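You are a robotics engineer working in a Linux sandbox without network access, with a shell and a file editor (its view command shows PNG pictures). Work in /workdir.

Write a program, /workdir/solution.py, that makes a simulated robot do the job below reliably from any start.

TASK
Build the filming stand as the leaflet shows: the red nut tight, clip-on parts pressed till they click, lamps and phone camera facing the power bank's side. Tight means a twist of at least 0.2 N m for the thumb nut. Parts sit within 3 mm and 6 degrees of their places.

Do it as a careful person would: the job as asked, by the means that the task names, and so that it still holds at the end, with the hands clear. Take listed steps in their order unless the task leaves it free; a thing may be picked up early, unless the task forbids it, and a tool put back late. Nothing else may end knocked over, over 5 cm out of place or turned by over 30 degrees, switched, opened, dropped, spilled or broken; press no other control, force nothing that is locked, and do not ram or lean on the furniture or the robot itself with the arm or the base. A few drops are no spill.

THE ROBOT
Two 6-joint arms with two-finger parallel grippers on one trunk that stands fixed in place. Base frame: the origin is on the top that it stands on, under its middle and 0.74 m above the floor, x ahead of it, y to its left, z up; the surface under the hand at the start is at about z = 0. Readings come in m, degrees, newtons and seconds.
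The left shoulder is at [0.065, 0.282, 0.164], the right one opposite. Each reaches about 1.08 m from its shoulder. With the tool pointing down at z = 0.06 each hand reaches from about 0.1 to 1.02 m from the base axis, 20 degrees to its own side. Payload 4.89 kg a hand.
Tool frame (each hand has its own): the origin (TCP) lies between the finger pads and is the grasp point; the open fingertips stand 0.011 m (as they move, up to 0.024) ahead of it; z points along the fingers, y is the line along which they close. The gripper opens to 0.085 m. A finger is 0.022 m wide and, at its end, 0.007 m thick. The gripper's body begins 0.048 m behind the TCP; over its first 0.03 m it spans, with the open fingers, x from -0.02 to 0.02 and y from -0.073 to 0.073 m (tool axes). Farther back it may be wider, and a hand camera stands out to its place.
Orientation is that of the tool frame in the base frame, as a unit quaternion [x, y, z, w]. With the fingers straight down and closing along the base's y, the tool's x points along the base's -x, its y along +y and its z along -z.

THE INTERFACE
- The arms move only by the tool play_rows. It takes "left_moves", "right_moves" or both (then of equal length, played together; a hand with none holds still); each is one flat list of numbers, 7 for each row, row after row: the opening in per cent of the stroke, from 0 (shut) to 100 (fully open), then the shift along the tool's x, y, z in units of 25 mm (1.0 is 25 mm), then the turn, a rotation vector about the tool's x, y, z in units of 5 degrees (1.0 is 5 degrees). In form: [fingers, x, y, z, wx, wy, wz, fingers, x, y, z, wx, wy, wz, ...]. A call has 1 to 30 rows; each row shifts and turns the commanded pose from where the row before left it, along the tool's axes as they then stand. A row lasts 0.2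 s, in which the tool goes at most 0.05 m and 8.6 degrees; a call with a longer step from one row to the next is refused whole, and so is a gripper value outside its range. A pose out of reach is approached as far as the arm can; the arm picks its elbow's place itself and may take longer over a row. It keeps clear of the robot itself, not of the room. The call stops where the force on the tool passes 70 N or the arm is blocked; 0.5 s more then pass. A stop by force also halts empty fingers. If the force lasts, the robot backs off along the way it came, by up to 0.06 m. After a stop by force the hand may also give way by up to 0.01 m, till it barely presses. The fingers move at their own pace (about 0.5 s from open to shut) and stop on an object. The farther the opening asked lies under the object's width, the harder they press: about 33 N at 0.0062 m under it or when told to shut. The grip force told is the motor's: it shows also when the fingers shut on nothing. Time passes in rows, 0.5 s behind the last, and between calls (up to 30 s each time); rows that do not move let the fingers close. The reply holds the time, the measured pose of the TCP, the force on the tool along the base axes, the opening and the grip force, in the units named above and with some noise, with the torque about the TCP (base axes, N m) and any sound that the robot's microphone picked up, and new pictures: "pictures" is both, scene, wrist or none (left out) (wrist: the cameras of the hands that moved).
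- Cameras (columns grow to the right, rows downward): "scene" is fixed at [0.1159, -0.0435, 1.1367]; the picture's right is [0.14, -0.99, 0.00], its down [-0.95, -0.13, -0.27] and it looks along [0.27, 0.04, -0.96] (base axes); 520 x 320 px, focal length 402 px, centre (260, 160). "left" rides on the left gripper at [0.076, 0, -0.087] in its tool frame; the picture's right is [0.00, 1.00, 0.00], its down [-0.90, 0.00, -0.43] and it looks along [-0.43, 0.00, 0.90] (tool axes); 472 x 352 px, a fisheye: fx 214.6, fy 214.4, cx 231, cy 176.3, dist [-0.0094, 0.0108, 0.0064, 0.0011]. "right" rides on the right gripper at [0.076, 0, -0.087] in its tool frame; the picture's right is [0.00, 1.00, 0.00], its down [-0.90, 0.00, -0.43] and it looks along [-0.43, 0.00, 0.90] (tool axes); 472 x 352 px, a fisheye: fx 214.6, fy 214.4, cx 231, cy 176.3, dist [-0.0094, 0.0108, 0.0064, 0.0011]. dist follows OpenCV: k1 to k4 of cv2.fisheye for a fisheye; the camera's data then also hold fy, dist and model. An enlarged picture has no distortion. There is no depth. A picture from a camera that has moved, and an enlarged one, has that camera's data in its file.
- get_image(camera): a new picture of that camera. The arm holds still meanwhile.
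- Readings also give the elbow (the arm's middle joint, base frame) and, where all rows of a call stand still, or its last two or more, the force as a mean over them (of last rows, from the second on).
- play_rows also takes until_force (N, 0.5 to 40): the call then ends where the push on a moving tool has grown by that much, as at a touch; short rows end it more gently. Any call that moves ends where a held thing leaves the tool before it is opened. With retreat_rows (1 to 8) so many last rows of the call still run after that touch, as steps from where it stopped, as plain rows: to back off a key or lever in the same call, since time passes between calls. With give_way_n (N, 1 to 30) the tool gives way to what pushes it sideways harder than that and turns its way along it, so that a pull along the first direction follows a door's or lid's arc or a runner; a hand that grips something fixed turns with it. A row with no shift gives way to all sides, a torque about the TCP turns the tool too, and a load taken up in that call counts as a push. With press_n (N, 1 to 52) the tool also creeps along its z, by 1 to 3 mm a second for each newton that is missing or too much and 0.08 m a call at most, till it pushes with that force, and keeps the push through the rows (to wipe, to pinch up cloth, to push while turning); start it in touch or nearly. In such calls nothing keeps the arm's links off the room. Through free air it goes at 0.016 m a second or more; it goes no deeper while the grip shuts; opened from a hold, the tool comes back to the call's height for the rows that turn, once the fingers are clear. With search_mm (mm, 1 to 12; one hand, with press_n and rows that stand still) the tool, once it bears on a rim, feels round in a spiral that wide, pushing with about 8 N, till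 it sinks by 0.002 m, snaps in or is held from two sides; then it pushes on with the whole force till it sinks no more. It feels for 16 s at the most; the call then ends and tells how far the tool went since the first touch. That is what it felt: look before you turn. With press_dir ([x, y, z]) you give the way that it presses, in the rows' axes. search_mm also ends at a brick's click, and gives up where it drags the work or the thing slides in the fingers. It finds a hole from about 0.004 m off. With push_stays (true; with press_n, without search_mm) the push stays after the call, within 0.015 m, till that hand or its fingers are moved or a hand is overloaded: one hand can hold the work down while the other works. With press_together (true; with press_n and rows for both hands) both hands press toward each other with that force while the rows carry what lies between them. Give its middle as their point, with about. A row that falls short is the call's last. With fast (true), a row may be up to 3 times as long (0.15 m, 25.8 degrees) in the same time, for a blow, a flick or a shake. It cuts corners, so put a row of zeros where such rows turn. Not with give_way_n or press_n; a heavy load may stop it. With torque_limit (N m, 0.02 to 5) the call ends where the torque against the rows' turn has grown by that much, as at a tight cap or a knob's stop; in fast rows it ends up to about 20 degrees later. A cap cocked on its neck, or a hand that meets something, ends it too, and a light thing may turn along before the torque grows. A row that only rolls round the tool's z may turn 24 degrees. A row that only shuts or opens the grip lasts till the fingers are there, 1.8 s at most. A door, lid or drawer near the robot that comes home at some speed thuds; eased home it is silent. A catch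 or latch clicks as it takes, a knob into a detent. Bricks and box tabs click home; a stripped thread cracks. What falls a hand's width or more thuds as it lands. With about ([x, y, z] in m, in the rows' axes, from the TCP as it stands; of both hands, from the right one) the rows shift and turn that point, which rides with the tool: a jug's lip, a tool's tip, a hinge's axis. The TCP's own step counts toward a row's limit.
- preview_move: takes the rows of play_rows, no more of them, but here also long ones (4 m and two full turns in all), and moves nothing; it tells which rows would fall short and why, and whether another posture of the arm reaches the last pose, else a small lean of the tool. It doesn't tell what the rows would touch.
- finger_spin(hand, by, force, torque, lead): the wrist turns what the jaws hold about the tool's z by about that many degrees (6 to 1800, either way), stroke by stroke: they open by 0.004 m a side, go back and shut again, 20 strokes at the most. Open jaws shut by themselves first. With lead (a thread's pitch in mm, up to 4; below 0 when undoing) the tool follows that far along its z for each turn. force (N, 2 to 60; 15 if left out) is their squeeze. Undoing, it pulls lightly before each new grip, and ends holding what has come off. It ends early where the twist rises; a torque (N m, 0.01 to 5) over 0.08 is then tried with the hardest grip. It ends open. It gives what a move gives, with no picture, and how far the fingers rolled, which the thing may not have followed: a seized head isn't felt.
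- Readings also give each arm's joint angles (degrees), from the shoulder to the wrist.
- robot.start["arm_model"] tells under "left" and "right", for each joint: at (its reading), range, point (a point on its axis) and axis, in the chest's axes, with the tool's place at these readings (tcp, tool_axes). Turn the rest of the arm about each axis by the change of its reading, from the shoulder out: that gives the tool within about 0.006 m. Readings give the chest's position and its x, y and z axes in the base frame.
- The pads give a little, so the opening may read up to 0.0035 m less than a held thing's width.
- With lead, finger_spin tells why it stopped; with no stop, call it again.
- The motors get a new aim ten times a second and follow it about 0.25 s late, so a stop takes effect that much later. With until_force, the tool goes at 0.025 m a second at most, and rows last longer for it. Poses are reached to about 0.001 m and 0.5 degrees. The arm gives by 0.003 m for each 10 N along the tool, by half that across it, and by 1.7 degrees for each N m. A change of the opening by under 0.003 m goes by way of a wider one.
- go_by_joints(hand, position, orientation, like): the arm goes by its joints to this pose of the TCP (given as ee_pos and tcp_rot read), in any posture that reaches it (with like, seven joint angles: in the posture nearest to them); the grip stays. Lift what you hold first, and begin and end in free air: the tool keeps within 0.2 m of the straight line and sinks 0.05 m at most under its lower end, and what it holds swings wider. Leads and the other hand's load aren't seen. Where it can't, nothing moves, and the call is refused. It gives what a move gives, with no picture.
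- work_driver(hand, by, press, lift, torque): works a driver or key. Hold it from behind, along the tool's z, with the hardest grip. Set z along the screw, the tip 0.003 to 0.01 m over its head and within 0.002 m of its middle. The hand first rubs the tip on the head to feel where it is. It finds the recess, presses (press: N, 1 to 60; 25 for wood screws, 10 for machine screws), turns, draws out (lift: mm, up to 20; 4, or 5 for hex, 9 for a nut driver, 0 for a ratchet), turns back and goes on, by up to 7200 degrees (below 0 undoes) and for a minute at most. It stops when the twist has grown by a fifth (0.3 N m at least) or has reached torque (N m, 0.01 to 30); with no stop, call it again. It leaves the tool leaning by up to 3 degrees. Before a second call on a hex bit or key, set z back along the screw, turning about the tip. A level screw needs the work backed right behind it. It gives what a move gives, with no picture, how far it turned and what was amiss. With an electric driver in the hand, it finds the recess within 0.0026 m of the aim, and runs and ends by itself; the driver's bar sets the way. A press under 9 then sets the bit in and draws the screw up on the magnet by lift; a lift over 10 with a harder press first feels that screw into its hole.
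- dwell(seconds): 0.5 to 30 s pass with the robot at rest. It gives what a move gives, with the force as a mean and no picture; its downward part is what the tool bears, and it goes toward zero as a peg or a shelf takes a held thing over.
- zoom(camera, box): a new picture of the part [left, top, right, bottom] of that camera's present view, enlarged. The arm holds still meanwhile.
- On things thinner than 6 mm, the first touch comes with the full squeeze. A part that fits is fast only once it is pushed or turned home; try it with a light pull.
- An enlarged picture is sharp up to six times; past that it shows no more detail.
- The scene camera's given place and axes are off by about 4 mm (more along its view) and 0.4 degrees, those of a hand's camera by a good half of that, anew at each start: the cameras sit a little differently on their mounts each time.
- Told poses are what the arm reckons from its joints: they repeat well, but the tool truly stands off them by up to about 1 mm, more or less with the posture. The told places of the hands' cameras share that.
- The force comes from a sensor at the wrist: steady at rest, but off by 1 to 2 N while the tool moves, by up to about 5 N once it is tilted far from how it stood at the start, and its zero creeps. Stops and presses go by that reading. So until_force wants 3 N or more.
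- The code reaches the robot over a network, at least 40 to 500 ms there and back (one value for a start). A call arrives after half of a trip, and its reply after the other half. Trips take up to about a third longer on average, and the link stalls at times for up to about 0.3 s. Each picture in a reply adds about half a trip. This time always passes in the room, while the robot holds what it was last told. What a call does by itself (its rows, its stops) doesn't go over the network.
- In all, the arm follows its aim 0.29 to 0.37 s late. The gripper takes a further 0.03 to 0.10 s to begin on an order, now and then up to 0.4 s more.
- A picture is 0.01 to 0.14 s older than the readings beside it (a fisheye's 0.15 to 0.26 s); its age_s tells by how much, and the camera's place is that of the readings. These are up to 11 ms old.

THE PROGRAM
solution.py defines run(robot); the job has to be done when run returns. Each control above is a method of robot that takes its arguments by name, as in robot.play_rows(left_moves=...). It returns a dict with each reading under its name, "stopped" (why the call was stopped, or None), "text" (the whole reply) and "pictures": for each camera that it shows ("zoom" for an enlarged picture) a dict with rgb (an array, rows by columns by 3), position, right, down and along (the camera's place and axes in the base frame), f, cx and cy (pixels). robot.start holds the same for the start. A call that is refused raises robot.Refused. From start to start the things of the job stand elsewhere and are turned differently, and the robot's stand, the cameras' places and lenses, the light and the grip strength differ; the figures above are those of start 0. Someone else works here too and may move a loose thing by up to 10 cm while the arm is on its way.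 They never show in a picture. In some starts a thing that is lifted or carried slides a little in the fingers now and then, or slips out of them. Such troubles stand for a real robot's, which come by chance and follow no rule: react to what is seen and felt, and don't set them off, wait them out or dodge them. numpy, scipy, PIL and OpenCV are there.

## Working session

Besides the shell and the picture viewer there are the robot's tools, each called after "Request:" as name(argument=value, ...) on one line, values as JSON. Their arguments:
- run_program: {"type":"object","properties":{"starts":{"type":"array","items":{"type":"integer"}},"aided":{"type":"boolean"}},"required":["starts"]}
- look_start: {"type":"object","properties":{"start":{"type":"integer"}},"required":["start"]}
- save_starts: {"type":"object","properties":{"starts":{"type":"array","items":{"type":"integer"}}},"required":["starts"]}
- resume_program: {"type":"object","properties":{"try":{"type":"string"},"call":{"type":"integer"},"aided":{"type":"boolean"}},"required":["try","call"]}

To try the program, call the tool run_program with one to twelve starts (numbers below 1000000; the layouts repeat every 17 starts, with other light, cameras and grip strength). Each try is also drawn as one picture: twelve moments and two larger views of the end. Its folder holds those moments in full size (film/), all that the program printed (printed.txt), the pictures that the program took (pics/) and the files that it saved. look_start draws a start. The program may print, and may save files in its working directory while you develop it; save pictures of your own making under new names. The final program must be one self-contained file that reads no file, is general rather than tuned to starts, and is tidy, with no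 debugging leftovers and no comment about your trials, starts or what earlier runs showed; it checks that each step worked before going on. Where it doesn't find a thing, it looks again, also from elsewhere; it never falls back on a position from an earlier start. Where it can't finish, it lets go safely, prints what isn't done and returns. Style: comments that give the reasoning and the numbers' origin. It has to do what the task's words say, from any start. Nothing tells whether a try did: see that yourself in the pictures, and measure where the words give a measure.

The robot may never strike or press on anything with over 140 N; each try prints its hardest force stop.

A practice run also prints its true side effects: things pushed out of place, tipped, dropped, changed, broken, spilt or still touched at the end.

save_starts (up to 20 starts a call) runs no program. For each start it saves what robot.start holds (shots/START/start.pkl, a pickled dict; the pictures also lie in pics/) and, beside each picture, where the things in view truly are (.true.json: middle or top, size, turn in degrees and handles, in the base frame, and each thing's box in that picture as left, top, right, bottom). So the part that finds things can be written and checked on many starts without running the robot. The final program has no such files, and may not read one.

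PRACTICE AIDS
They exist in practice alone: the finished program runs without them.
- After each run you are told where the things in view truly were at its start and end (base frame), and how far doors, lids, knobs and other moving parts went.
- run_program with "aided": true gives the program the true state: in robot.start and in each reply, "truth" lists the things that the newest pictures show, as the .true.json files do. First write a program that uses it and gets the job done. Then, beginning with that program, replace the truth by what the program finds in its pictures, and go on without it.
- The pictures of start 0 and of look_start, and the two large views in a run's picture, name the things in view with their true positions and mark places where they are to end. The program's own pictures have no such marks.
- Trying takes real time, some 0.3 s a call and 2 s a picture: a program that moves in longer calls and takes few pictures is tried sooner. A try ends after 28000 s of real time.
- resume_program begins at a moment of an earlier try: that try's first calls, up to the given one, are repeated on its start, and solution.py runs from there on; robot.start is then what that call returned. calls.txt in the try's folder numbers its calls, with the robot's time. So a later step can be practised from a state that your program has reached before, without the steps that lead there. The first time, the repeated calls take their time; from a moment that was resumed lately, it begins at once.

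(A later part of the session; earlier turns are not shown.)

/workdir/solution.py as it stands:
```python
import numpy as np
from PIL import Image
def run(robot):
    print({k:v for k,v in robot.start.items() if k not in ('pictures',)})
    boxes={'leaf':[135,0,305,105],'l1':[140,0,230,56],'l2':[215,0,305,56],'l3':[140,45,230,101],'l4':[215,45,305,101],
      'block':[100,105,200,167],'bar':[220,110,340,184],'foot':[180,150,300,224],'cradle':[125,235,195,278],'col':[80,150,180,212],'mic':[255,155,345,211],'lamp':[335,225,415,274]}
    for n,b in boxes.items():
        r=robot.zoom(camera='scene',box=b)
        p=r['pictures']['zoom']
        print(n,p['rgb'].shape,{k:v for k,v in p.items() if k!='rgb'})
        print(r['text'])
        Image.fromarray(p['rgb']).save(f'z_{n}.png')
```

View /tmp/a.png

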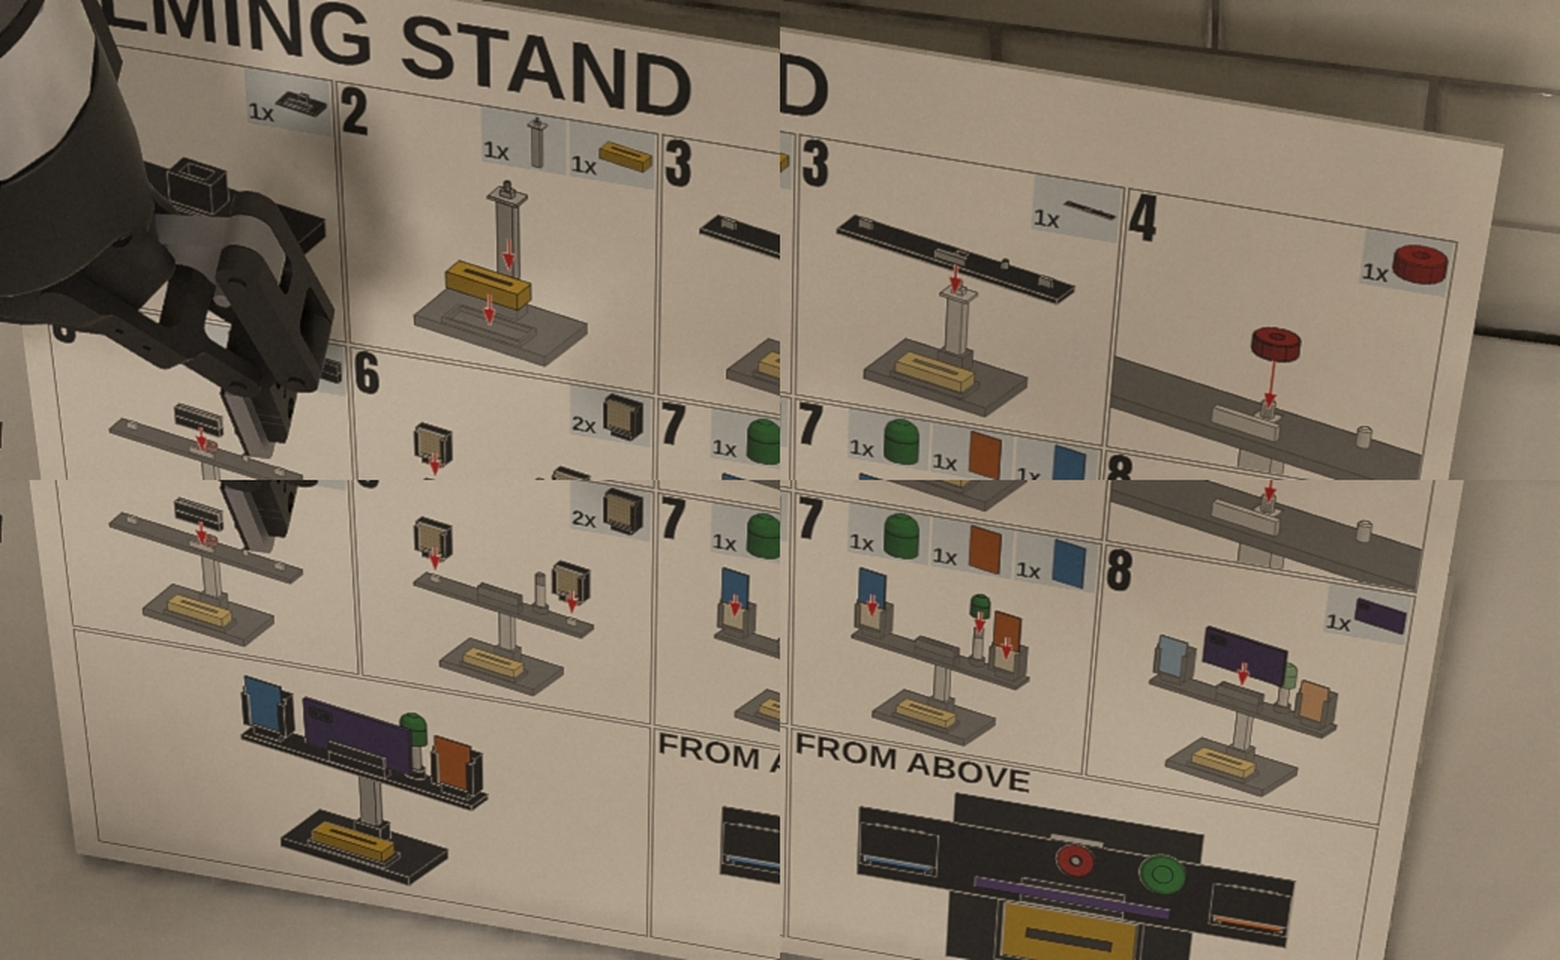

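View /tmp/b.png

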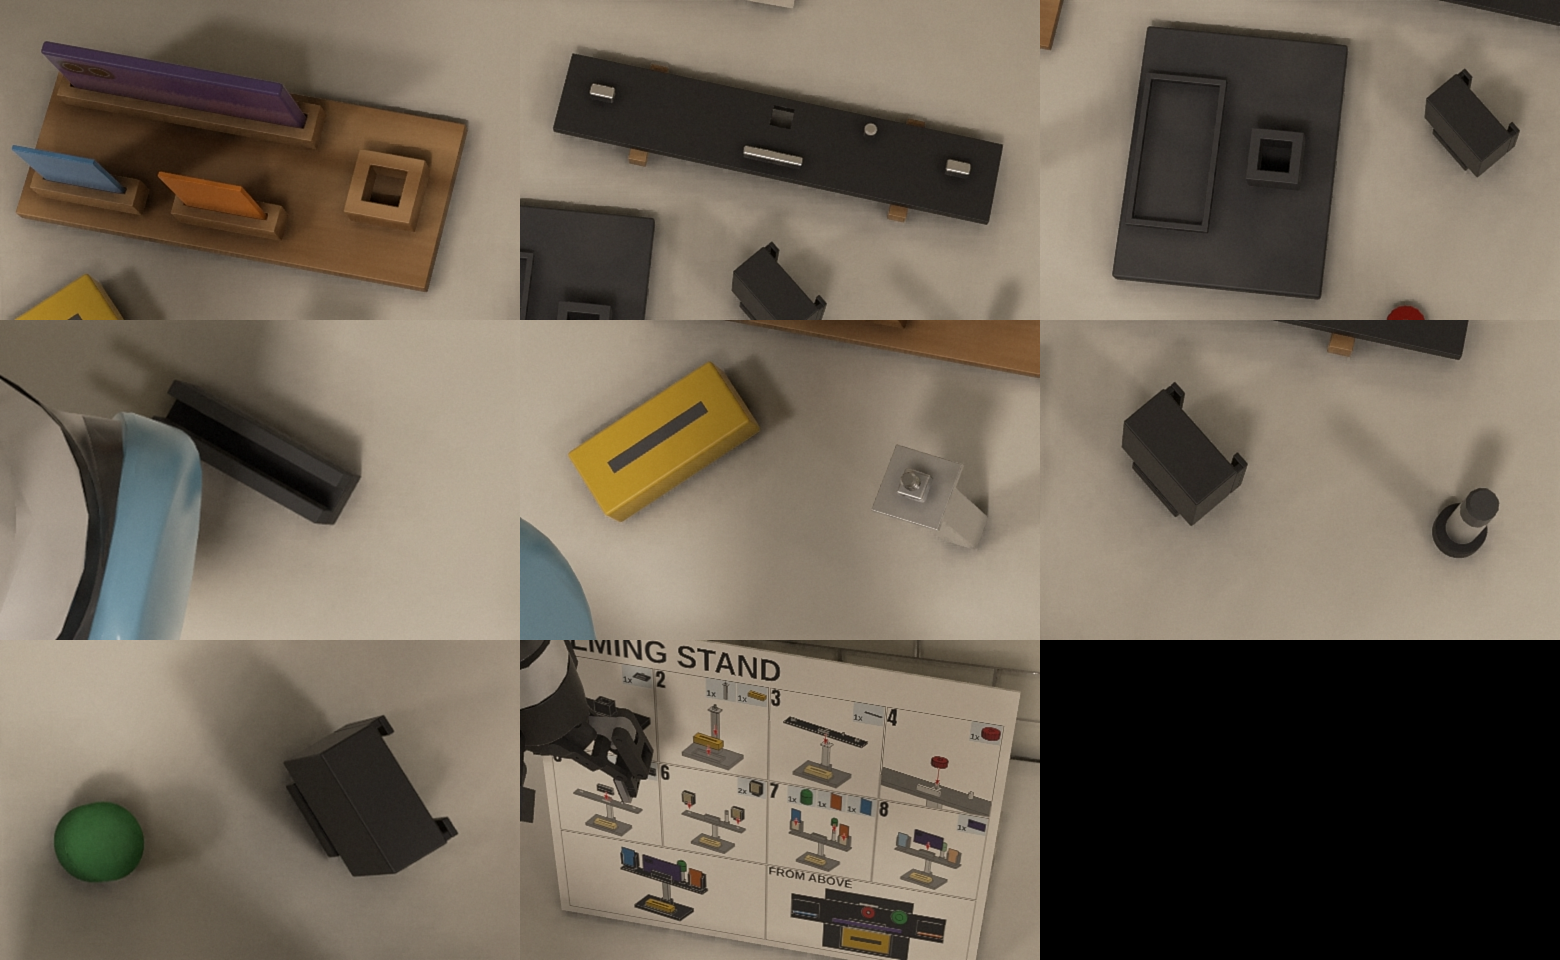

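View /workdir/runs/002_start0/film.png

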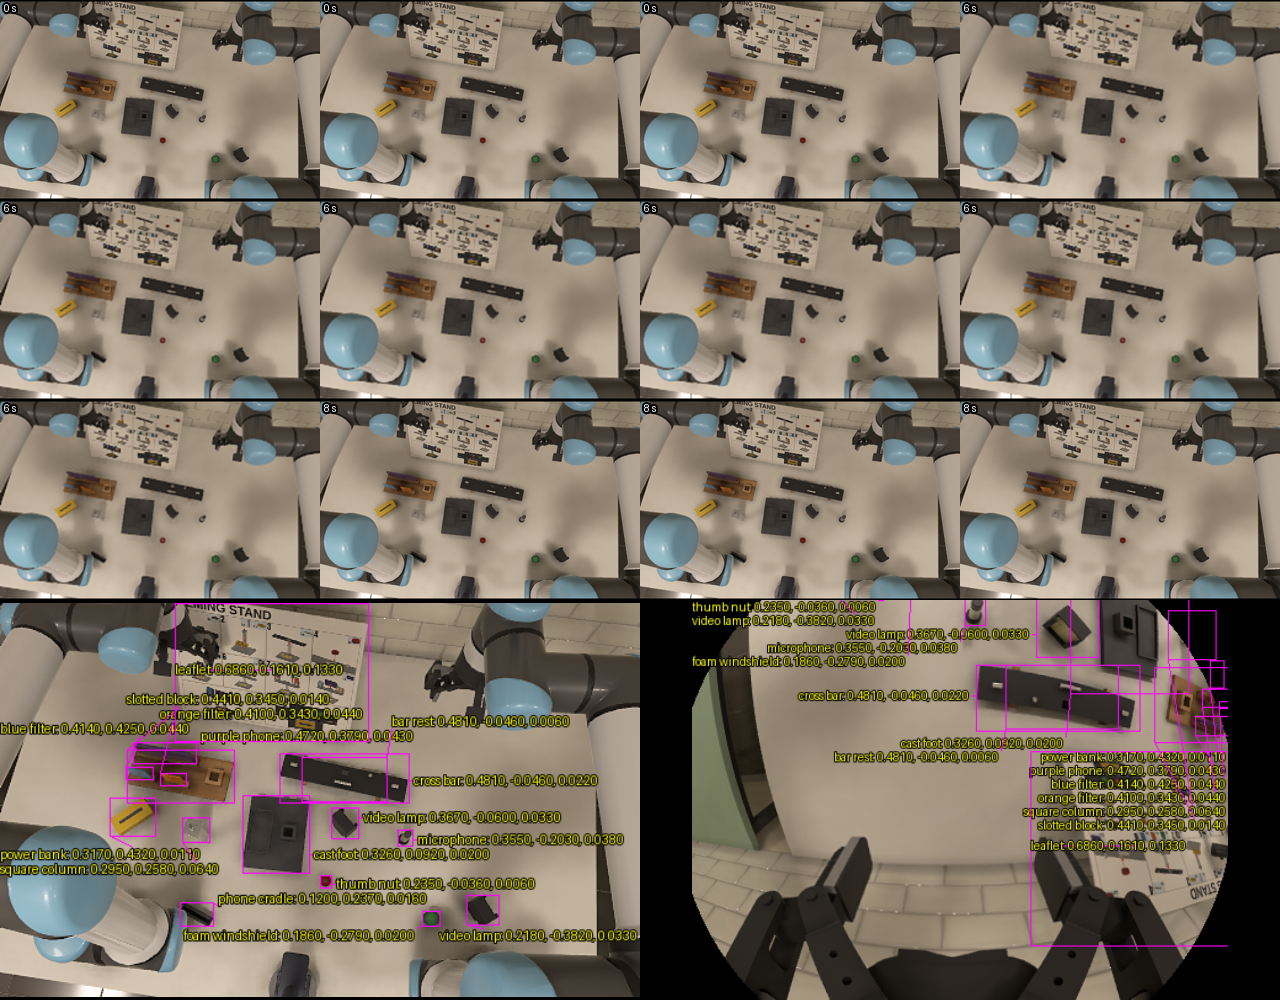

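```bash
cd /workdir; python3 -c "
from PIL import Image
import pickle
ims=[Image.fromarray(pickle.load(open(f'shots/{i}/start.pkl','rb'))['pictures']['scene']['rgb']) for i in range(17)]
def grid(ims,c,out,s=1):
    w,h=ims[0].size
    G=Image.new('RGB',(w*c,h*((len(ims)+c-1)//c)))
    for i,im in enumerate(ims): G.paste(im,(i%c*w,i//c*h))
    G=G.resize((int(G.width*s),int(G.height*s)),Image.LANCZOS)
    G.save(out)
grid(ims[:9],3,'/tmp/a.png')
grid(ims[9:],3,'/tmp/b.png')
import json
for i in range(17):
    s=pickle.load(open(f'shots/{i}/start.pkl','rb'))
    T={}
    print(i, s['left_ee_pos'],s['right_ee_pos'],s['chest position'],s['pictures']['scene']['position'],s['pictures']['scene']['f'])
    t=json.load(open(f'shots/{i}/pics/000_scene.true.json'))['things']
    print('   ','; '.join(f\"{x['name'].split()[-1] if 'filter' not in x['name'] and 'phone' not in x['name'] else x['name']} {x['centre'][0]:.2f},{x['centre'][1]:.2f} {x['yaw']:.0f}\" for x in t))
"
```

```text
0 [0.6114, 0.3041, 0.2464] [0.56, -0.2348, 0.3249] [-0.0001, -0.0001, 0.164] [ 0.1159 -0.0435  1.1367] 401.6
    foot 0.33,0.09 -178; bank 0.32,0.43 -46; bar 0.48,-0.05 -95; purple phone 0.47,0.38 -93; blue filter 0.41,0.42 -93; orange filter 0.41,0.34 -93; column 0.29,0.26 81; nut 0.23,-0.04 50; phone cradle 0.12,0.24 71; lamp 0.22,-0.38 37; lamp 0.37,-0.06 48; microphone 0.35,-0.20 62; windshield 0.19,-0.28 -81; leaflet 0.69,0.16 -92; block 0.44,0.34 -93; rest 0.48,-0.05 -95
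1 [0.5946, 0.2134, 0.3039] [0.5205, -0.2085, 0.325] [-0.0, -0.0001, 0.164] [ 0.0214 -0.0658  1.0857] 334.7
    foot 0.22,-0.01 -112; bank 0.21,0.34 176; bar 0.46,-0.03 -92; purple phone 0.43,0.34 -86; blue filter 0.36,0.38 -86; orange filter 0.37,0.30 -86; column 0.50,0.28 -154; nut 0.55,-0.26 92; phone cradle 0.38,0.11 -132; lamp 0.45,-0.43 26; lamp 0.34,-0.38 169; microphone 0.28,-0.28 18; windshield 0.17,-0.33 98; leaflet 0.67,0.03 -90; block 0.40,0.31 -86; rest 0.46,-0.03 -92
2 [0.5346, 0.171, 0.3232] [0.5782, -0.3283, 0.3329] [-0.0001, -0.0001, 0.164] [0.0237 0.6601 0.6438] 385.6
    foot 0.35,-0.03 94; bank 0.11,-0.03 -70; bar 0.41,-0.19 179; purple phone 0.44,0.28 -94; blue filter 0.38,0.33 -94; orange filter 0.38,0.25 -94; column 0.54,0.24 165; nut 0.19,0.04 -41; phone cradle 0.17,0.30 -150; lamp 0.43,-0.33 18; lamp 0.32,-0.50 137; microphone 0.14,-0.32 12; windshield 0.17,-0.23 53; leaflet 0.69,-0.12 -86; block 0.41,0.25 -94; rest 0.48,-0.09 -91
3 [0.5472, 0.1237, 0.3208] [0.5056, -0.243, 0.3001] [-0.0001, -0.0001, 0.1641] [ 0.023  -0.1063  1.0794] 362.7
    foot 0.23,-0.07 83; bank 0.21,0.31 -8; bar 0.43,-0.14 71; purple phone 0.41,0.30 -91; blue filter 0.35,0.34 -91; orange filter 0.34,0.26 -91; column 0.49,0.22 4; nut 0.30,-0.40 -154; phone cradle 0.26,0.09 -168; lamp 0.17,-0.28 -57; lamp 0.43,-0.36 -35; microphone 0.32,-0.30 -81; windshield 0.50,-0.39 -8; rest 0.48,-0.16 -86; leaflet 0.68,-0.05 -95; block 0.38,0.26 -91
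4 [0.5826, 0.4293, 0.3475] [0.5554, -0.0789, 0.2529] [0.0, 0.0001, 0.164] [0.1366 0.2704 1.1241] 384.7
    foot 0.33,-0.03 -126; bank 0.25,0.20 -135; bar 0.55,0.12 -89; purple phone 0.45,0.37 -82; blue filter 0.38,0.40 -82; orange filter 0.39,0.32 -82; column 0.26,0.31 -108; nut 0.17,0.09 142; phone cradle 0.18,0.47 -55; lamp 0.14,-0.04 84; lamp 0.31,-0.23 -15; microphone 0.41,-0.22 103; windshield 0.55,-0.24 -2; leaflet 0.71,0.03 -88; rest 0.49,-0.01 -90; block 0.42,0.33 -82
5 [0.5196, 0.3162, 0.3087] [0.5741, -0.166, 0.2513] [-0.0001, 0.0, 0.164] [0.1603 0.1859 1.0429] 346.2
    foot 0.35,0.03 -99; bank 0.30,0.17 -178; bar 0.50,-0.12 -100; purple phone 0.45,0.33 -89; blue filter 0.39,0.37 -89; orange filter 0.39,0.29 -89; column 0.55,0.32 -172; nut 0.33,-0.11 137; phone cradle 0.32,0.26 102; lamp 0.32,-0.30 -157; lamp 0.22,-0.41 -66; microphone 0.41,-0.26 -112; windshield 0.37,-0.20 121; rest 0.50,-0.12 -100; leaflet 0.68,0.02 -93; block 0.42,0.30 -89
6 [0.5428, 0.1415, 0.3366] [0.5215, -0.2072, 0.3502] [0.0001, -0.0, 0.1638] [0.0683 0.2755 1.0462] 336.5
    foot 0.30,-0.09 -85; bank 0.13,-0.05 161; bar 0.44,-0.17 -89; purple phone 0.38,0.30 -93; blue filter 0.32,0.35 -93; orange filter 0.31,0.27 -93; column 0.48,0.30 177; nut 0.26,-0.28 -140; phone cradle 0.12,0.12 -8; lamp 0.18,-0.38 136; lamp 0.30,-0.35 78; microphone 0.13,-0.18 -58; windshield 0.14,-0.13 84; leaflet 0.63,0.05 -91; rest 0.44,-0.17 -89; block 0.34,0.27 -93
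7 [0.5309, 0.1814, 0.2543] [0.6349, -0.4685, 0.2725] [-0.0001, 0.0, 0.1639] [0.055  0.2161 1.0742] 307.9
    foot 0.22,-0.05 163; bank 0.29,0.25 76; bar 0.49,-0.09 -90; purple phone 0.43,0.26 -90; blue filter 0.37,0.30 -90; orange filter 0.37,0.22 -90; column 0.59,0.10 -48; nut 0.37,-0.26 -18; phone cradle 0.09,0.20 -131; lamp 0.28,-0.45 -31; lamp 0.26,-0.23 43; microphone 0.37,-0.07 30; windshield 0.38,-0.16 148; block 0.40,0.22 -90; leaflet 0.67,-0.16 -97; rest 0.49,-0.09 -90
8 [0.5181, 0.3775, 0.2889] [0.5291, -0.1871, 0.2534] [-0.0001, 0.0, 0.1641] [0.0898 0.098  1.0816] 431.8
    foot 0.35,0.05 -81; bank 0.12,0.09 -151; bar 0.51,-0.01 -91; purple phone 0.44,0.40 -72; blue filter 0.37,0.42 -72; orange filter 0.40,0.35 -72; column 0.49,0.26 106; nut 0.37,-0.38 -26; phone cradle 0.27,0.36 147; lamp 0.30,-0.33 -141; lamp 0.51,-0.31 8; microphone 0.39,-0.16 -1; windshield 0.23,-0.10 99; block 0.42,0.36 -72; rest 0.51,-0.01 -91; leaflet 0.69,0.11 -85
9 [0.6474, 0.3638, 0.3133] [0.5275, -0.1908, 0.2864] [0.0001, 0.0, 0.1639] [-0.0527 -0.2594  1.3874] 439.6
    foot 0.33,-0.04 -154; bank 0.63,0.24 -154; bar 0.49,-0.06 -95; purple phone 0.44,0.26 -90; blue filter 0.38,0.30 -90; orange filter 0.38,0.22 -90; column 0.19,0.24 -77; nut 0.28,-0.28 -179; phone cradle 0.20,0.39 98; lamp 0.35,-0.20 162; lamp 0.51,-0.34 -42; microphone 0.40,-0.34 2; windshield 0.17,-0.01 -4; leaflet 0.68,-0.12 -86; rest 0.49,-0.06 -95; block 0.41,0.23 -90
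10 [0.6263, 0.2427, 0.2555] [0.6537, -0.2813, 0.2564] [-0.0001, 0.0001, 0.164] [ 0.1028 -0.0678  1.1308] 302.4
    foot 0.22,-0.00 -39; bank 0.28,0.49 52; bar 0.48,0.02 -87; purple phone 0.44,0.37 -94; blue filter 0.38,0.41 -94; orange filter 0.38,0.33 -94; column 0.38,0.06 -47; nut 0.47,-0.22 13; phone cradle 0.17,0.31 2; lamp 0.17,-0.20 106; lamp 0.30,-0.23 52; windshield 0.46,-0.31 101; leaflet 0.68,-0.01 -78; block 0.41,0.33 -94; rest 0.48,0.02 -87
11 [0.5283, 0.1911, 0.3281] [0.6219, -0.3406, 0.2556] [0.0001, -0.0, 0.1639] [ 0.1484 -0.0134  1.0865] 348.6
    foot 0.29,-0.02 1; bank 0.12,0.28 43; bar 0.54,-0.21 -90; purple phone 0.53,0.18 -104; blue filter 0.48,0.23 -104; orange filter 0.46,0.15 -104; column 0.36,0.09 88; nut 0.37,-0.14 59; phone cradle 0.25,0.12 -140; lamp 0.38,-0.20 -16; lamp 0.10,-0.26 -29; microphone 0.23,-0.36 44; windshield 0.40,-0.36 24; leaflet 0.70,-0.11 -89; block 0.49,0.15 -104; rest 0.50,-0.10 -91
12 [0.532, 0.3461, 0.2839] [0.5459, -0.1287, 0.301] [0.0002, -0.0, 0.1639] [0.0785 0.2608 1.0973] 302.3
    foot 0.22,0.06 -174; bank 0.18,0.26 11; bar 0.51,-0.03 -84; purple phone 0.40,0.32 -89; blue filter 0.34,0.36 -89; orange filter 0.34,0.28 -89; column 0.16,0.35 -147; nut 0.09,-0.06 -56; phone cradle 0.38,0.10 164; lamp 0.49,-0.44 82; lamp 0.19,-0.27 48; microphone 0.31,-0.23 -151; windshield 0.16,-0.13 13; leaflet 0.67,-0.02 -92; rest 0.46,-0.05 -87; block 0.37,0.28 -89
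13 [0.611, 0.4017, 0.2491] [0.5446, -0.1352, 0.253] [0.0, 0.0001, 0.164] [ 0.0767 -0.0682  1.1272] 311.4
    foot 0.15,0.16 76; bank 0.55,0.22 140; bar 0.53,-0.10 -95; purple phone 0.36,0.20 -97; blue filter 0.31,0.25 -97; orange filter 0.30,0.17 -97; column 0.43,0.38 100; nut 0.39,0.01 91; phone cradle 0.36,-0.06 -20; lamp 0.40,-0.32 11; lamp 0.25,-0.09 71; microphone 0.45,-0.22 -159; windshield 0.26,-0.17 72; leaflet 0.71,-0.05 -89; rest 0.50,-0.08 -87; block 0.33,0.17 -97
14 [0.6298, 0.4014, 0.2775] [0.5493, -0.1169, 0.2585] [0.0, 0.0, 0.1641] [ 0.1272 -0.0503  1.0705] 267.4
    foot 0.35,0.12 -81; bank 0.49,0.44 -164; bar 0.52,0.13 -88; purple phone 0.38,0.45 -92; blue filter 0.32,0.49 -92; orange filter 0.32,0.41 -92; column 0.29,-0.02 -24; nut 0.23,0.05 -36; phone cradle 0.17,0.19 33; lamp 0.21,-0.08 -48; lamp 0.30,-0.14 -4; microphone 0.22,-0.20 171; windshield 0.19,-0.32 20; leaflet 0.69,0.04 -97; rest 0.51,0.04 -88; block 0.35,0.41 -92
15 [0.6763, 0.4386, 0.2468] [0.5411, -0.1489, 0.3352] [0.0001, 0.0, 0.164] [ 0.0459 -0.2191  1.0784] 345.7
    foot 0.23,0.09 83; bank 0.32,0.34 94; bar 0.56,-0.09 -89; purple phone 0.46,0.36 -88; blue filter 0.40,0.40 -88; orange filter 0.40,0.32 -88; column 0.22,0.37 -48; nut 0.35,-0.11 161; phone cradle 0.31,0.48 -129; lamp 0.45,-0.21 -97; lamp 0.22,-0.12 -170; microphone 0.33,-0.20 96; windshield 0.51,-0.38 -106; leaflet 0.72,-0.02 -88; block 0.43,0.33 -88; rest 0.56,0.05 -89
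16 [0.5193, 0.4111, 0.2527] [0.5982, -0.1453, 0.3144] [0.0001, -0.0, 0.164] [0.1149 0.2532 1.1127] 322.6
    foot 0.28,0.04 93; bank 0.14,0.08 98; bar 0.48,-0.16 -78; purple phone 0.40,0.31 -81; blue filter 0.33,0.35 -81; orange filter 0.35,0.27 -81; column 0.19,0.39 25; nut 0.41,-0.40 161; phone cradle 0.20,0.27 -36; lamp 0.20,-0.23 -126; lamp 0.24,-0.11 -86; microphone 0.29,-0.21 4; windshield 0.06,-0.27 68; leaflet 0.66,-0.02 -91; block 0.38,0.28 -81; rest 0.50,-0.04 -95
```

View /tmp/a.png

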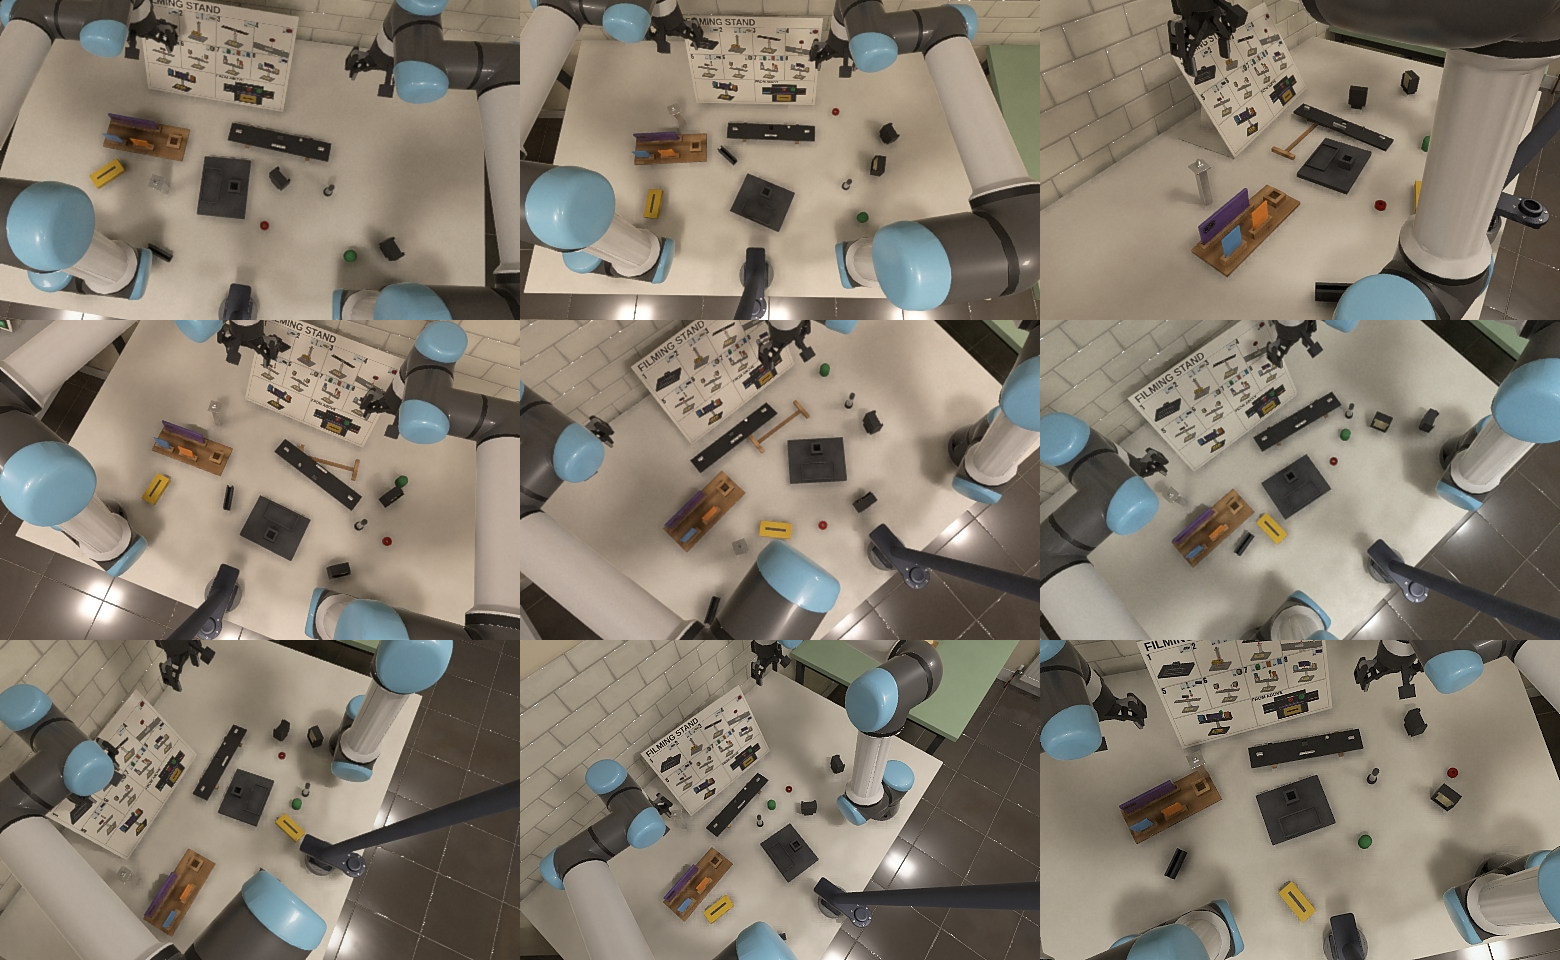

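View /tmp/b.png

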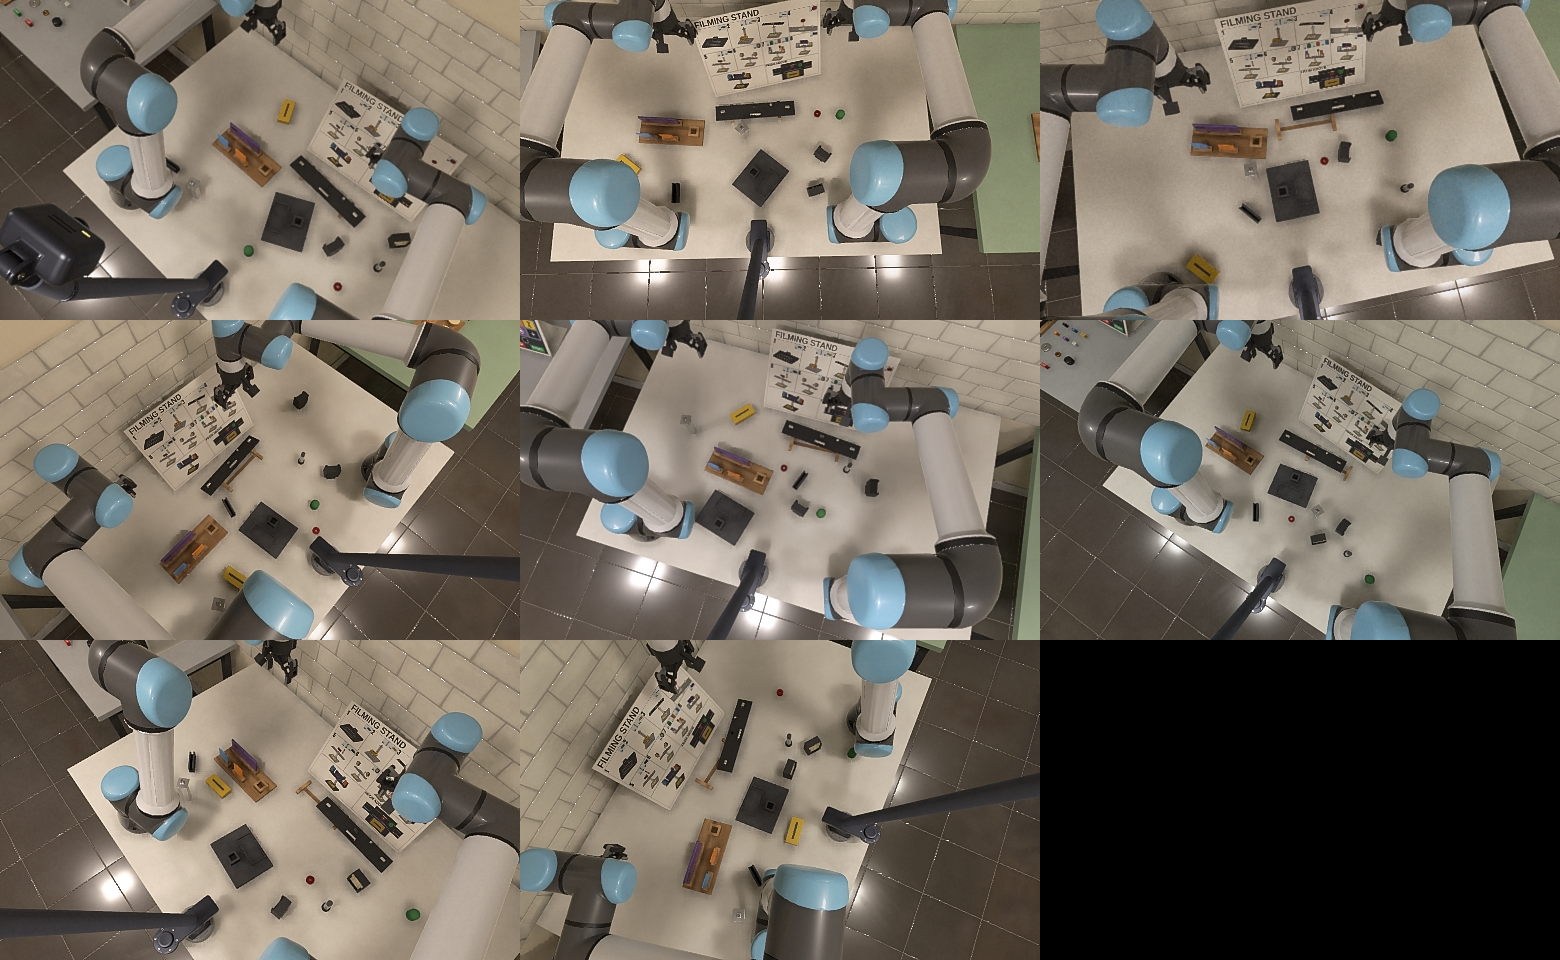

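```bash
cd /workdir; python3 -c "
import json,pickle,numpy as np
from collections import defaultdict
S=defaultdict(set)
for i in range(17):
    T={}
    for c in ['scene','left','right']:
        for x in json.load(open(f'shots/{i}/pics/000_{c}.true.json'))['things']:
            T[(x['name'],tuple(x['centre']))]=x
    print(i,len(T),[ (x['name'],x['centre'],x['yaw'],x['tilt'],x['foot_top_z']) for x in T.values() if x['name'] in('cross bar','bar rest') or (x['tilt']!=0)], [ (x['name'],x['centre']) for x in T.values() if i==10 and x['name']=='microphone'])
    for x in T.values(): S[x['name']].add((tuple(x['size']),tuple(x['foot_top_z']),tuple(k for k in x if k not in ('name','centre','size','yaw','tilt','foot_top_z','box'))))
for k,v in S.items(): print(k,v)
for i in range(17):
    s=pickle.load(open(f'shots/{i}/start.pkl','rb'))
    p=s['pictures']['left']; q=s['pictures']['right']
    print(i,p['f'],p['fy'],p['cx'],p['cy'],p['dist'],q['f'],p['rgb'].shape,s['pictures']['scene']['rgb'].shape, s['arm_model']['left']['point'][0], s['arm_model']['right']['point'][0], np.round(p['position']-s['left_ee_pos'],4),s['left_tcp_rot'])
"
```

```text
0 16 [('cross bar', [0.481, -0.046, 0.022], -95.0, 0, [0.012, 0.032]), ('bar rest', [0.481, -0.046, 0.006], -95.0, 0, [0.0, 0.012])] []
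1 16 [('cross bar', [0.461, -0.032, 0.022], -92.0, 0, [0.012, 0.032]), ('bar rest', [0.461, -0.032, 0.006], -92.0, 0, [0.0, 0.012])] []
2 16 [('cross bar', [0.407, -0.187, 0.019], 179.0, 4, [0.0, 0.039]), ('bar rest', [0.484, -0.088, 0.006], -91.0, 0, [0.0, 0.012])] []
3 16 [('cross bar', [0.432, -0.139, 0.018], 71.0, 3, [0.0, 0.037]), ('bar rest', [0.483, -0.157, 0.006], -86.0, 0, [0.0, 0.012])] []
4 16 [('cross bar', [0.55, 0.123, 0.016], -89.0, 14, [0.0, 0.033]), ('bar rest', [0.49, -0.007, 0.006], -90.0, 0, [0.0, 0.012])] []
5 16 [('cross bar', [0.503, -0.117, 0.022], -100.0, 0, [0.012, 0.032]), ('bar rest', [0.503, -0.117, 0.006], -100.0, 0, [0.0, 0.012])] []
6 16 [('cross bar', [0.44, -0.165, 0.022], -89.0, 0, [0.012, 0.032]), ('bar rest', [0.44, -0.165, 0.006], -89.0, 0, [0.0, 0.012])] []
7 16 [('cross bar', [0.486, -0.085, 0.022], -90.0, 0, [0.012, 0.032]), ('bar rest', [0.486, -0.085, 0.006], -90.0, 0, [0.0, 0.012])] []
8 16 [('cross bar', [0.506, -0.01, 0.022], -91.0, 0, [0.012, 0.032]), ('bar rest', [0.506, -0.01, 0.006], -91.0, 0, [0.0, 0.012])] []
9 16 [('cross bar', [0.493, -0.062, 0.022], -95.0, 0, [0.012, 0.032]), ('bar rest', [0.493, -0.062, 0.006], -95.0, 0, [0.0, 0.012])] []
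10 15 [('cross bar', [0.479, 0.016, 0.022], -87.0, 0, [0.012, 0.032]), ('bar rest', [0.479, 0.016, 0.006], -87.0, 0, [0.0, 0.012])] []
11 16 [('cross bar', [0.543, -0.213, 0.018], -90.0, 18, [0.0, 0.036]), ('bar rest', [0.496, -0.101, 0.006], -91.0, 0, [0.0, 0.012])] []
12 16 [('cross bar', [0.505, -0.032, 0.02], -84.0, 17, [0.0, 0.04]), ('bar rest', [0.462, -0.046, 0.006], -87.0, 0, [0.0, 0.012])] []
13 16 [('cross bar', [0.534, -0.095, 0.022], -95.0, 0, [0.012, 0.032]), ('bar rest', [0.501, -0.081, 0.006], -87.0, 0, [0.0, 0.012])] []
14 16 [('cross bar', [0.517, 0.126, 0.022], -88.0, 0, [0.011, 0.033]), ('bar rest', [0.506, 0.04, 0.006], -88.0, 0, [0.0, 0.012])] []
15 16 [('cross bar', [0.564, -0.091, 0.019], -89.0, 3, [0.0, 0.038]), ('bar rest', [0.561, 0.054, 0.006], -89.0, 0, [0.0, 0.012])] []
16 16 [('cross bar', [0.485, -0.163, 0.02], -78.0, 4, [0.0, 0.04]), ('bar rest', [0.496, -0.035, 0.006], -95.0, 0, [0.0, 0.012])] []
cast foot {((0.17, 0.136, 0.04), (0.0, 0.04), ())}
power bank {((0.092, 0.044, 0.022), (0.0, 0.022), ())}
cross bar {((0.3, 0.056, 0.02), (0.012, 0.032), ()), ((0.3, 0.056, 0.02), (0.0, 0.04), ()), ((0.3, 0.056, 0.02), (0.0, 0.033), ()), ((0.3, 0.056, 0.02), (0.0, 0.037), ()), ((0.3, 0.056, 0.02), (0.011, 0.033), ()), ((0.3, 0.056, 0.02), (0.0, 0.038), ()), ((0.3, 0.056, 0.02), (0.0, 0.039), ()), ((0.3, 0.056, 0.02), (0.0, 0.036), ())}
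purple phone {((0.136, 0.008, 0.066), (0.01, 0.076), ())}
blue filter {((0.046, 0.003, 0.068), (0.01, 0.078), ())}
orange filter {((0.046, 0.003, 0.068), (0.01, 0.078), ())}
square column {((0.036, 0.036, 0.128), (0.0, 0.128), ()), ((0.036, 0.036, 0.128), (0.01, 0.138), ())}
thumb nut {((0.027, 0.027, 0.011), (0.0, 0.011), ())}
phone cradle {((0.072, 0.02, 0.031), (0.0, 0.031), ())}
video lamp {((0.054, 0.034, 0.066), (0.0, 0.066), ())}
microphone {((0.026, 0.026, 0.075), (0.0, 0.075), ())}
foam windshield {((0.032, 0.032, 0.04), (0.0, 0.04), ())}
leaflet {((0.42, 0.193, 0.265), (0.0, 0.265), ())}
slotted block {((0.24, 0.1, 0.028), (0.0, 0.028), ())}
bar rest {((0.192, 0.07, 0.012), (0.0, 0.012), ())}
0 214.6 214.4 231.0 176.3 [-0.0094  0.0108  0.0064  0.0011] 214.6 (352, 472, 3) (320, 520, 3) [0.06, 0.42, 0.0] [0.06, -0.42, 0.0] [-0.0752  0.0006  0.0865] [0.0, 1.0, 0.0, 0.0]
1 214.6 214.4 231.0 176.3 [-0.0094  0.0108  0.0064  0.0011] 214.6 (352, 472, 3) (320, 520, 3) [0.06, 0.42, 0.0] [0.06, -0.42, 0.0] [-0.0761 -0.0015  0.0865] [0.0, 1.0, 0.0, 0.0]
2 214.6 214.4 231.0 176.3 [-0.0094  0.0108  0.0064  0.0011] 214.6 (352, 472, 3) (320, 520, 3) [0.06, 0.42, 0.0] [0.06, -0.42, 0.0] [-0.0746  0.0003  0.0867] [0.0, 1.0, 0.0, 0.0]
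3 214.6 214.4 231.0 176.3 [-0.0094  0.0108  0.0064  0.0011] 214.6 (352, 472, 3) (320, 520, 3) [0.06, 0.42, 0.0] [0.06, -0.42, 0.0] [-0.0764 -0.0002  0.0868] [0.0, 1.0, 0.0, 0.0]
4 214.6 214.4 231.0 176.3 [-0.0094  0.0108  0.0064  0.0011] 214.6 (352, 472, 3) (320, 520, 3) [0.06, 0.42, 0.0] [0.06, -0.42, 0.0] [-0.0752 -0.0006  0.087 ] [0.0, 1.0, -0.001, -0.001]
5 214.6 214.4 231.0 176.3 [-0.0094  0.0108  0.0064  0.0011] 214.6 (352, 472, 3) (320, 520, 3) [0.06, 0.42, 0.0] [0.06, -0.42, 0.0] [-0.0756 -0.001   0.0869] [0.001, 1.0, 0.0, 0.0]
6 214.6 214.4 231.0 176.3 [-0.0094  0.0108  0.0064  0.0011] 214.6 (352, 472, 3) (320, 520, 3) [0.06, 0.42, 0.0] [0.06, -0.42, 0.0] [-0.0753  0.0008  0.0867] [0.0, 1.0, 0.0, 0.001]
7 214.6 214.4 231.0 176.3 [-0.0094  0.0108  0.0064  0.0011] 214.6 (352, 472, 3) (320, 520, 3) [0.06, 0.42, 0.0] [0.06, -0.42, 0.0] [-0.076   0.0009  0.0867] [0.0, 1.0, -0.001, 0.0]
8 214.6 214.4 231.0 176.3 [-0.0094  0.0108  0.0064  0.0011] 214.6 (352, 472, 3) (320, 520, 3) [0.06, 0.42, 0.0] [0.06, -0.42, 0.0] [-0.0749  0.0003  0.0867] [0.001, 1.0, 0.0, 0.0]
9 214.6 214.4 231.0 176.3 [-0.0094  0.0108  0.0064  0.0011] 214.6 (352, 472, 3) (320, 520, 3) [0.06, 0.42, 0.0] [0.06, -0.42, 0.0] [-0.0766 -0.0003  0.0867] [0.001, 1.0, 0.0, 0.0]
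10 214.6 214.4 231.0 176.3 [-0.0094  0.0108  0.0064  0.0011] 214.6 (352, 472, 3) (320, 520, 3) [0.06, 0.42, 0.0] [0.06, -0.42, 0.0] [-0.0752  0.0011  0.0868] [0.0, 1.0, 0.0, -0.001]
11 214.6 214.4 231.0 176.3 [-0.0094  0.0108  0.0064  0.0011] 214.6 (352, 472, 3) (320, 520, 3) [0.06, 0.42, 0.0] [0.06, -0.42, 0.0] [-0.0766  0.0003  0.0867] [0.0, 1.0, 0.001, 0.001]
12 214.6 214.4 231.0 176.3 [-0.0094  0.0108  0.0064  0.0011] 214.6 (352, 472, 3) (320, 520, 3) [0.06, 0.42, 0.0] [0.06, -0.42, 0.0] [-0.0767  0.0005  0.0865] [-0.001, 1.0, -0.002, 0.001]
13 214.6 214.4 231.0 176.3 [-0.0094  0.0108  0.0064  0.0011] 214.6 (352, 472, 3) (320, 520, 3) [0.06, 0.42, 0.0] [0.06, -0.42, 0.0] [-0.0767 -0.0003  0.087 ] [0.001, 1.0, 0.0, 0.0]
14 214.6 214.4 231.0 176.3 [-0.0094  0.0108  0.0064  0.0011] 214.6 (352, 472, 3) (320, 520, 3) [0.06, 0.42, 0.0] [0.06, -0.42, 0.0] [-0.0751  0.0007  0.0871] [0.0, 1.0, 0.0, -0.001]
15 214.6 214.4 231.0 176.3 [-0.0094  0.0108  0.0064  0.0011] 214.6 (352, 472, 3) (320, 520, 3) [0.06, 0.42, 0.0] [0.06, -0.42, 0.0] [-0.0751 -0.0007  0.0867] [0.0, 1.0, 0.0, 0.001]
16 214.6 214.4 231.0 176.3 [-0.0094  0.0108  0.0064  0.0011] 214.6 (352, 472, 3) (320, 520, 3) [0.06, 0.42, 0.0] [0.06, -0.42, 0.0] [-0.0758 -0.001   0.0867] [0.0, 1.0, 0.0, 0.0]
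```

```bash
mkdir -p /workdir/dev && cd /workdir
cat > dev/explib.py <<'EOF'
import numpy as np, pickle
from scipy.spatial.transform import Rotation as Rot
from PIL import Image
def Rz(a):
    c,s=np.cos(a),np.sin(a); return np.array([[c,-s,0],[s,c,0],[0,0,1.]])
DOWN=np.diag([-1.,1,-1])
def down(yaw_deg,tilt=0):
    # tilt>0: fingers swing away from the camera side (camera looks flatter)
    return Rz(np.radians(yaw_deg))@DOWN@Rot.from_rotvec([0,-np.radians(tilt),0]).as_matrix()
class X:
    def __init__(s,robot):
        s.r=robot; s.last=robot.start; s.grip={'left':100,'right':100}
    def pose(s,h):
        return np.array(s.last[h+'_ee_pos']),Rot.from_quat(s.last[h+'_tcp_rot']).as_matrix()
    def move(s,h,p,R=None,grip=None,step=0.045,**kw):
        if grip is not None: s.grip[h]=grip
        p0,R0=s.pose(h)
        if R is None: R=R0
        p=np.array(p,float)
        rv=Rot.from_matrix(R0.T@R).as_rotvec()
        n=int(max(1,np.ceil(np.linalg.norm(p-p0)/step),np.ceil(np.degrees(np.linalg.norm(rv))/8)))
        rows=[]
        for k in range(n):
            Rk=R0@Rot.from_rotvec(rv*k/n).as_matrix()
            rows.append([s.grip[h],*(Rk.T@(p-p0)/n/0.025),*(np.degrees(rv)/n/5)])
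        for i in range(0,n,30):
            s.last=s.r.play_rows(**{h+'_moves':[float(v) for r in rows[i:i+30] for v in r]},**kw)
            if s.last['stopped']: print('STOP',s.last['stopped']); break
        return s.last
    def still(s,h,n=2,grip=None,**kw):
        if grip is not None: s.grip[h]=grip
        s.last=s.r.play_rows(**{h+'_moves':[s.grip[h],0,0,0,0,0,0]*n},**kw); return s.last
    def view(s,h,target,yaw,tilt,dist):
        R=down(yaw,tilt)
        p=np.array(target)-R@(np.array([0.076,0,-0.087])+dist*np.array([-0.43,0,0.903]))
        s.move(h,p,R); 
        return p
    def zoom(s,h,k,name,c=(231,176)):
        w,hh=472/k,352/k
        r=s.r.zoom(camera=h,box=[int(c[0]-w/2),int(c[1]-hh/2),int(c[0]+w/2),int(c[1]+hh/2)])
        pickle.dump(r,open(name+'.pkl','wb')); Image.fromarray(r['pictures']['zoom']['rgb']).save(name+'.png')
        return r
EOF
cat > dev/grid.py <<'EOF'
import sys
from PIL import Image, ImageDraw
import numpy as np
def grid(fs,c,out,s=1,gamma=1):
    ims=[Image.open(f).convert('RGB') if isinstance(f,str) else Image.fromarray(f) for f in fs]
    w=max(i.width for i in ims);h=max(i.height for i in ims)
    G=Image.new('RGB',(w*c,h*((len(ims)+c-1)//c)))
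    for i,im in enumerate(ims):
        if gamma!=1: im=Image.fromarray((255*(np.asarray(im)/255.)**gamma).astype('uint8'))
        if isinstance(fs[i],str): ImageDraw.Draw(im).text((2,2),fs[i].split('/')[-1],fill=(255,255,0))
        G.paste(im,(i%c*w,i//c*h))
    if s!=1: G=G.resize((int(G.width*s),int(G.height*s)),Image.LANCZOS)
    G.save(out)
if __name__=='__main__':
    grid(sys.argv[5:],int(sys.argv[2]),sys.argv[1],float(sys.argv[3]),float(sys.argv[4]))
EOF
cat dev/explib.py > solution.py; cat >> solution.py <<'EOF'
def run(robot):
    x=X(robot)
    x.move('right',[0.45,-0.4,0.35],down(0))
    h='left'
    x.move(h,[0.45,0.25,0.35],down(0))
    x.view(h,[0.68,0.16,0.14],0,20,0.33)
    print(x.last['text'])
    r=x.zoom(h,2.2,'lf_all')
    print(r['text'],{k:v for k,v in r['pictures']['zoom'].items() if k!='rgb'}, r.keys())
    for i,c in enumerate([(320,215),(265,215),(200,215),(145,215),(320,175),(265,175),(200,175),(145,175),(290,130),(175,130)]):
        r=x.zoom(h,6,f'lf_{i}',c)
    print({k:v for k,v in r['pictures']['zoom'].items() if k!='rgb'})
    r=robot.get_image(camera=h); print(r['text'],r.keys())
EOF
```

```text
(no output)
```

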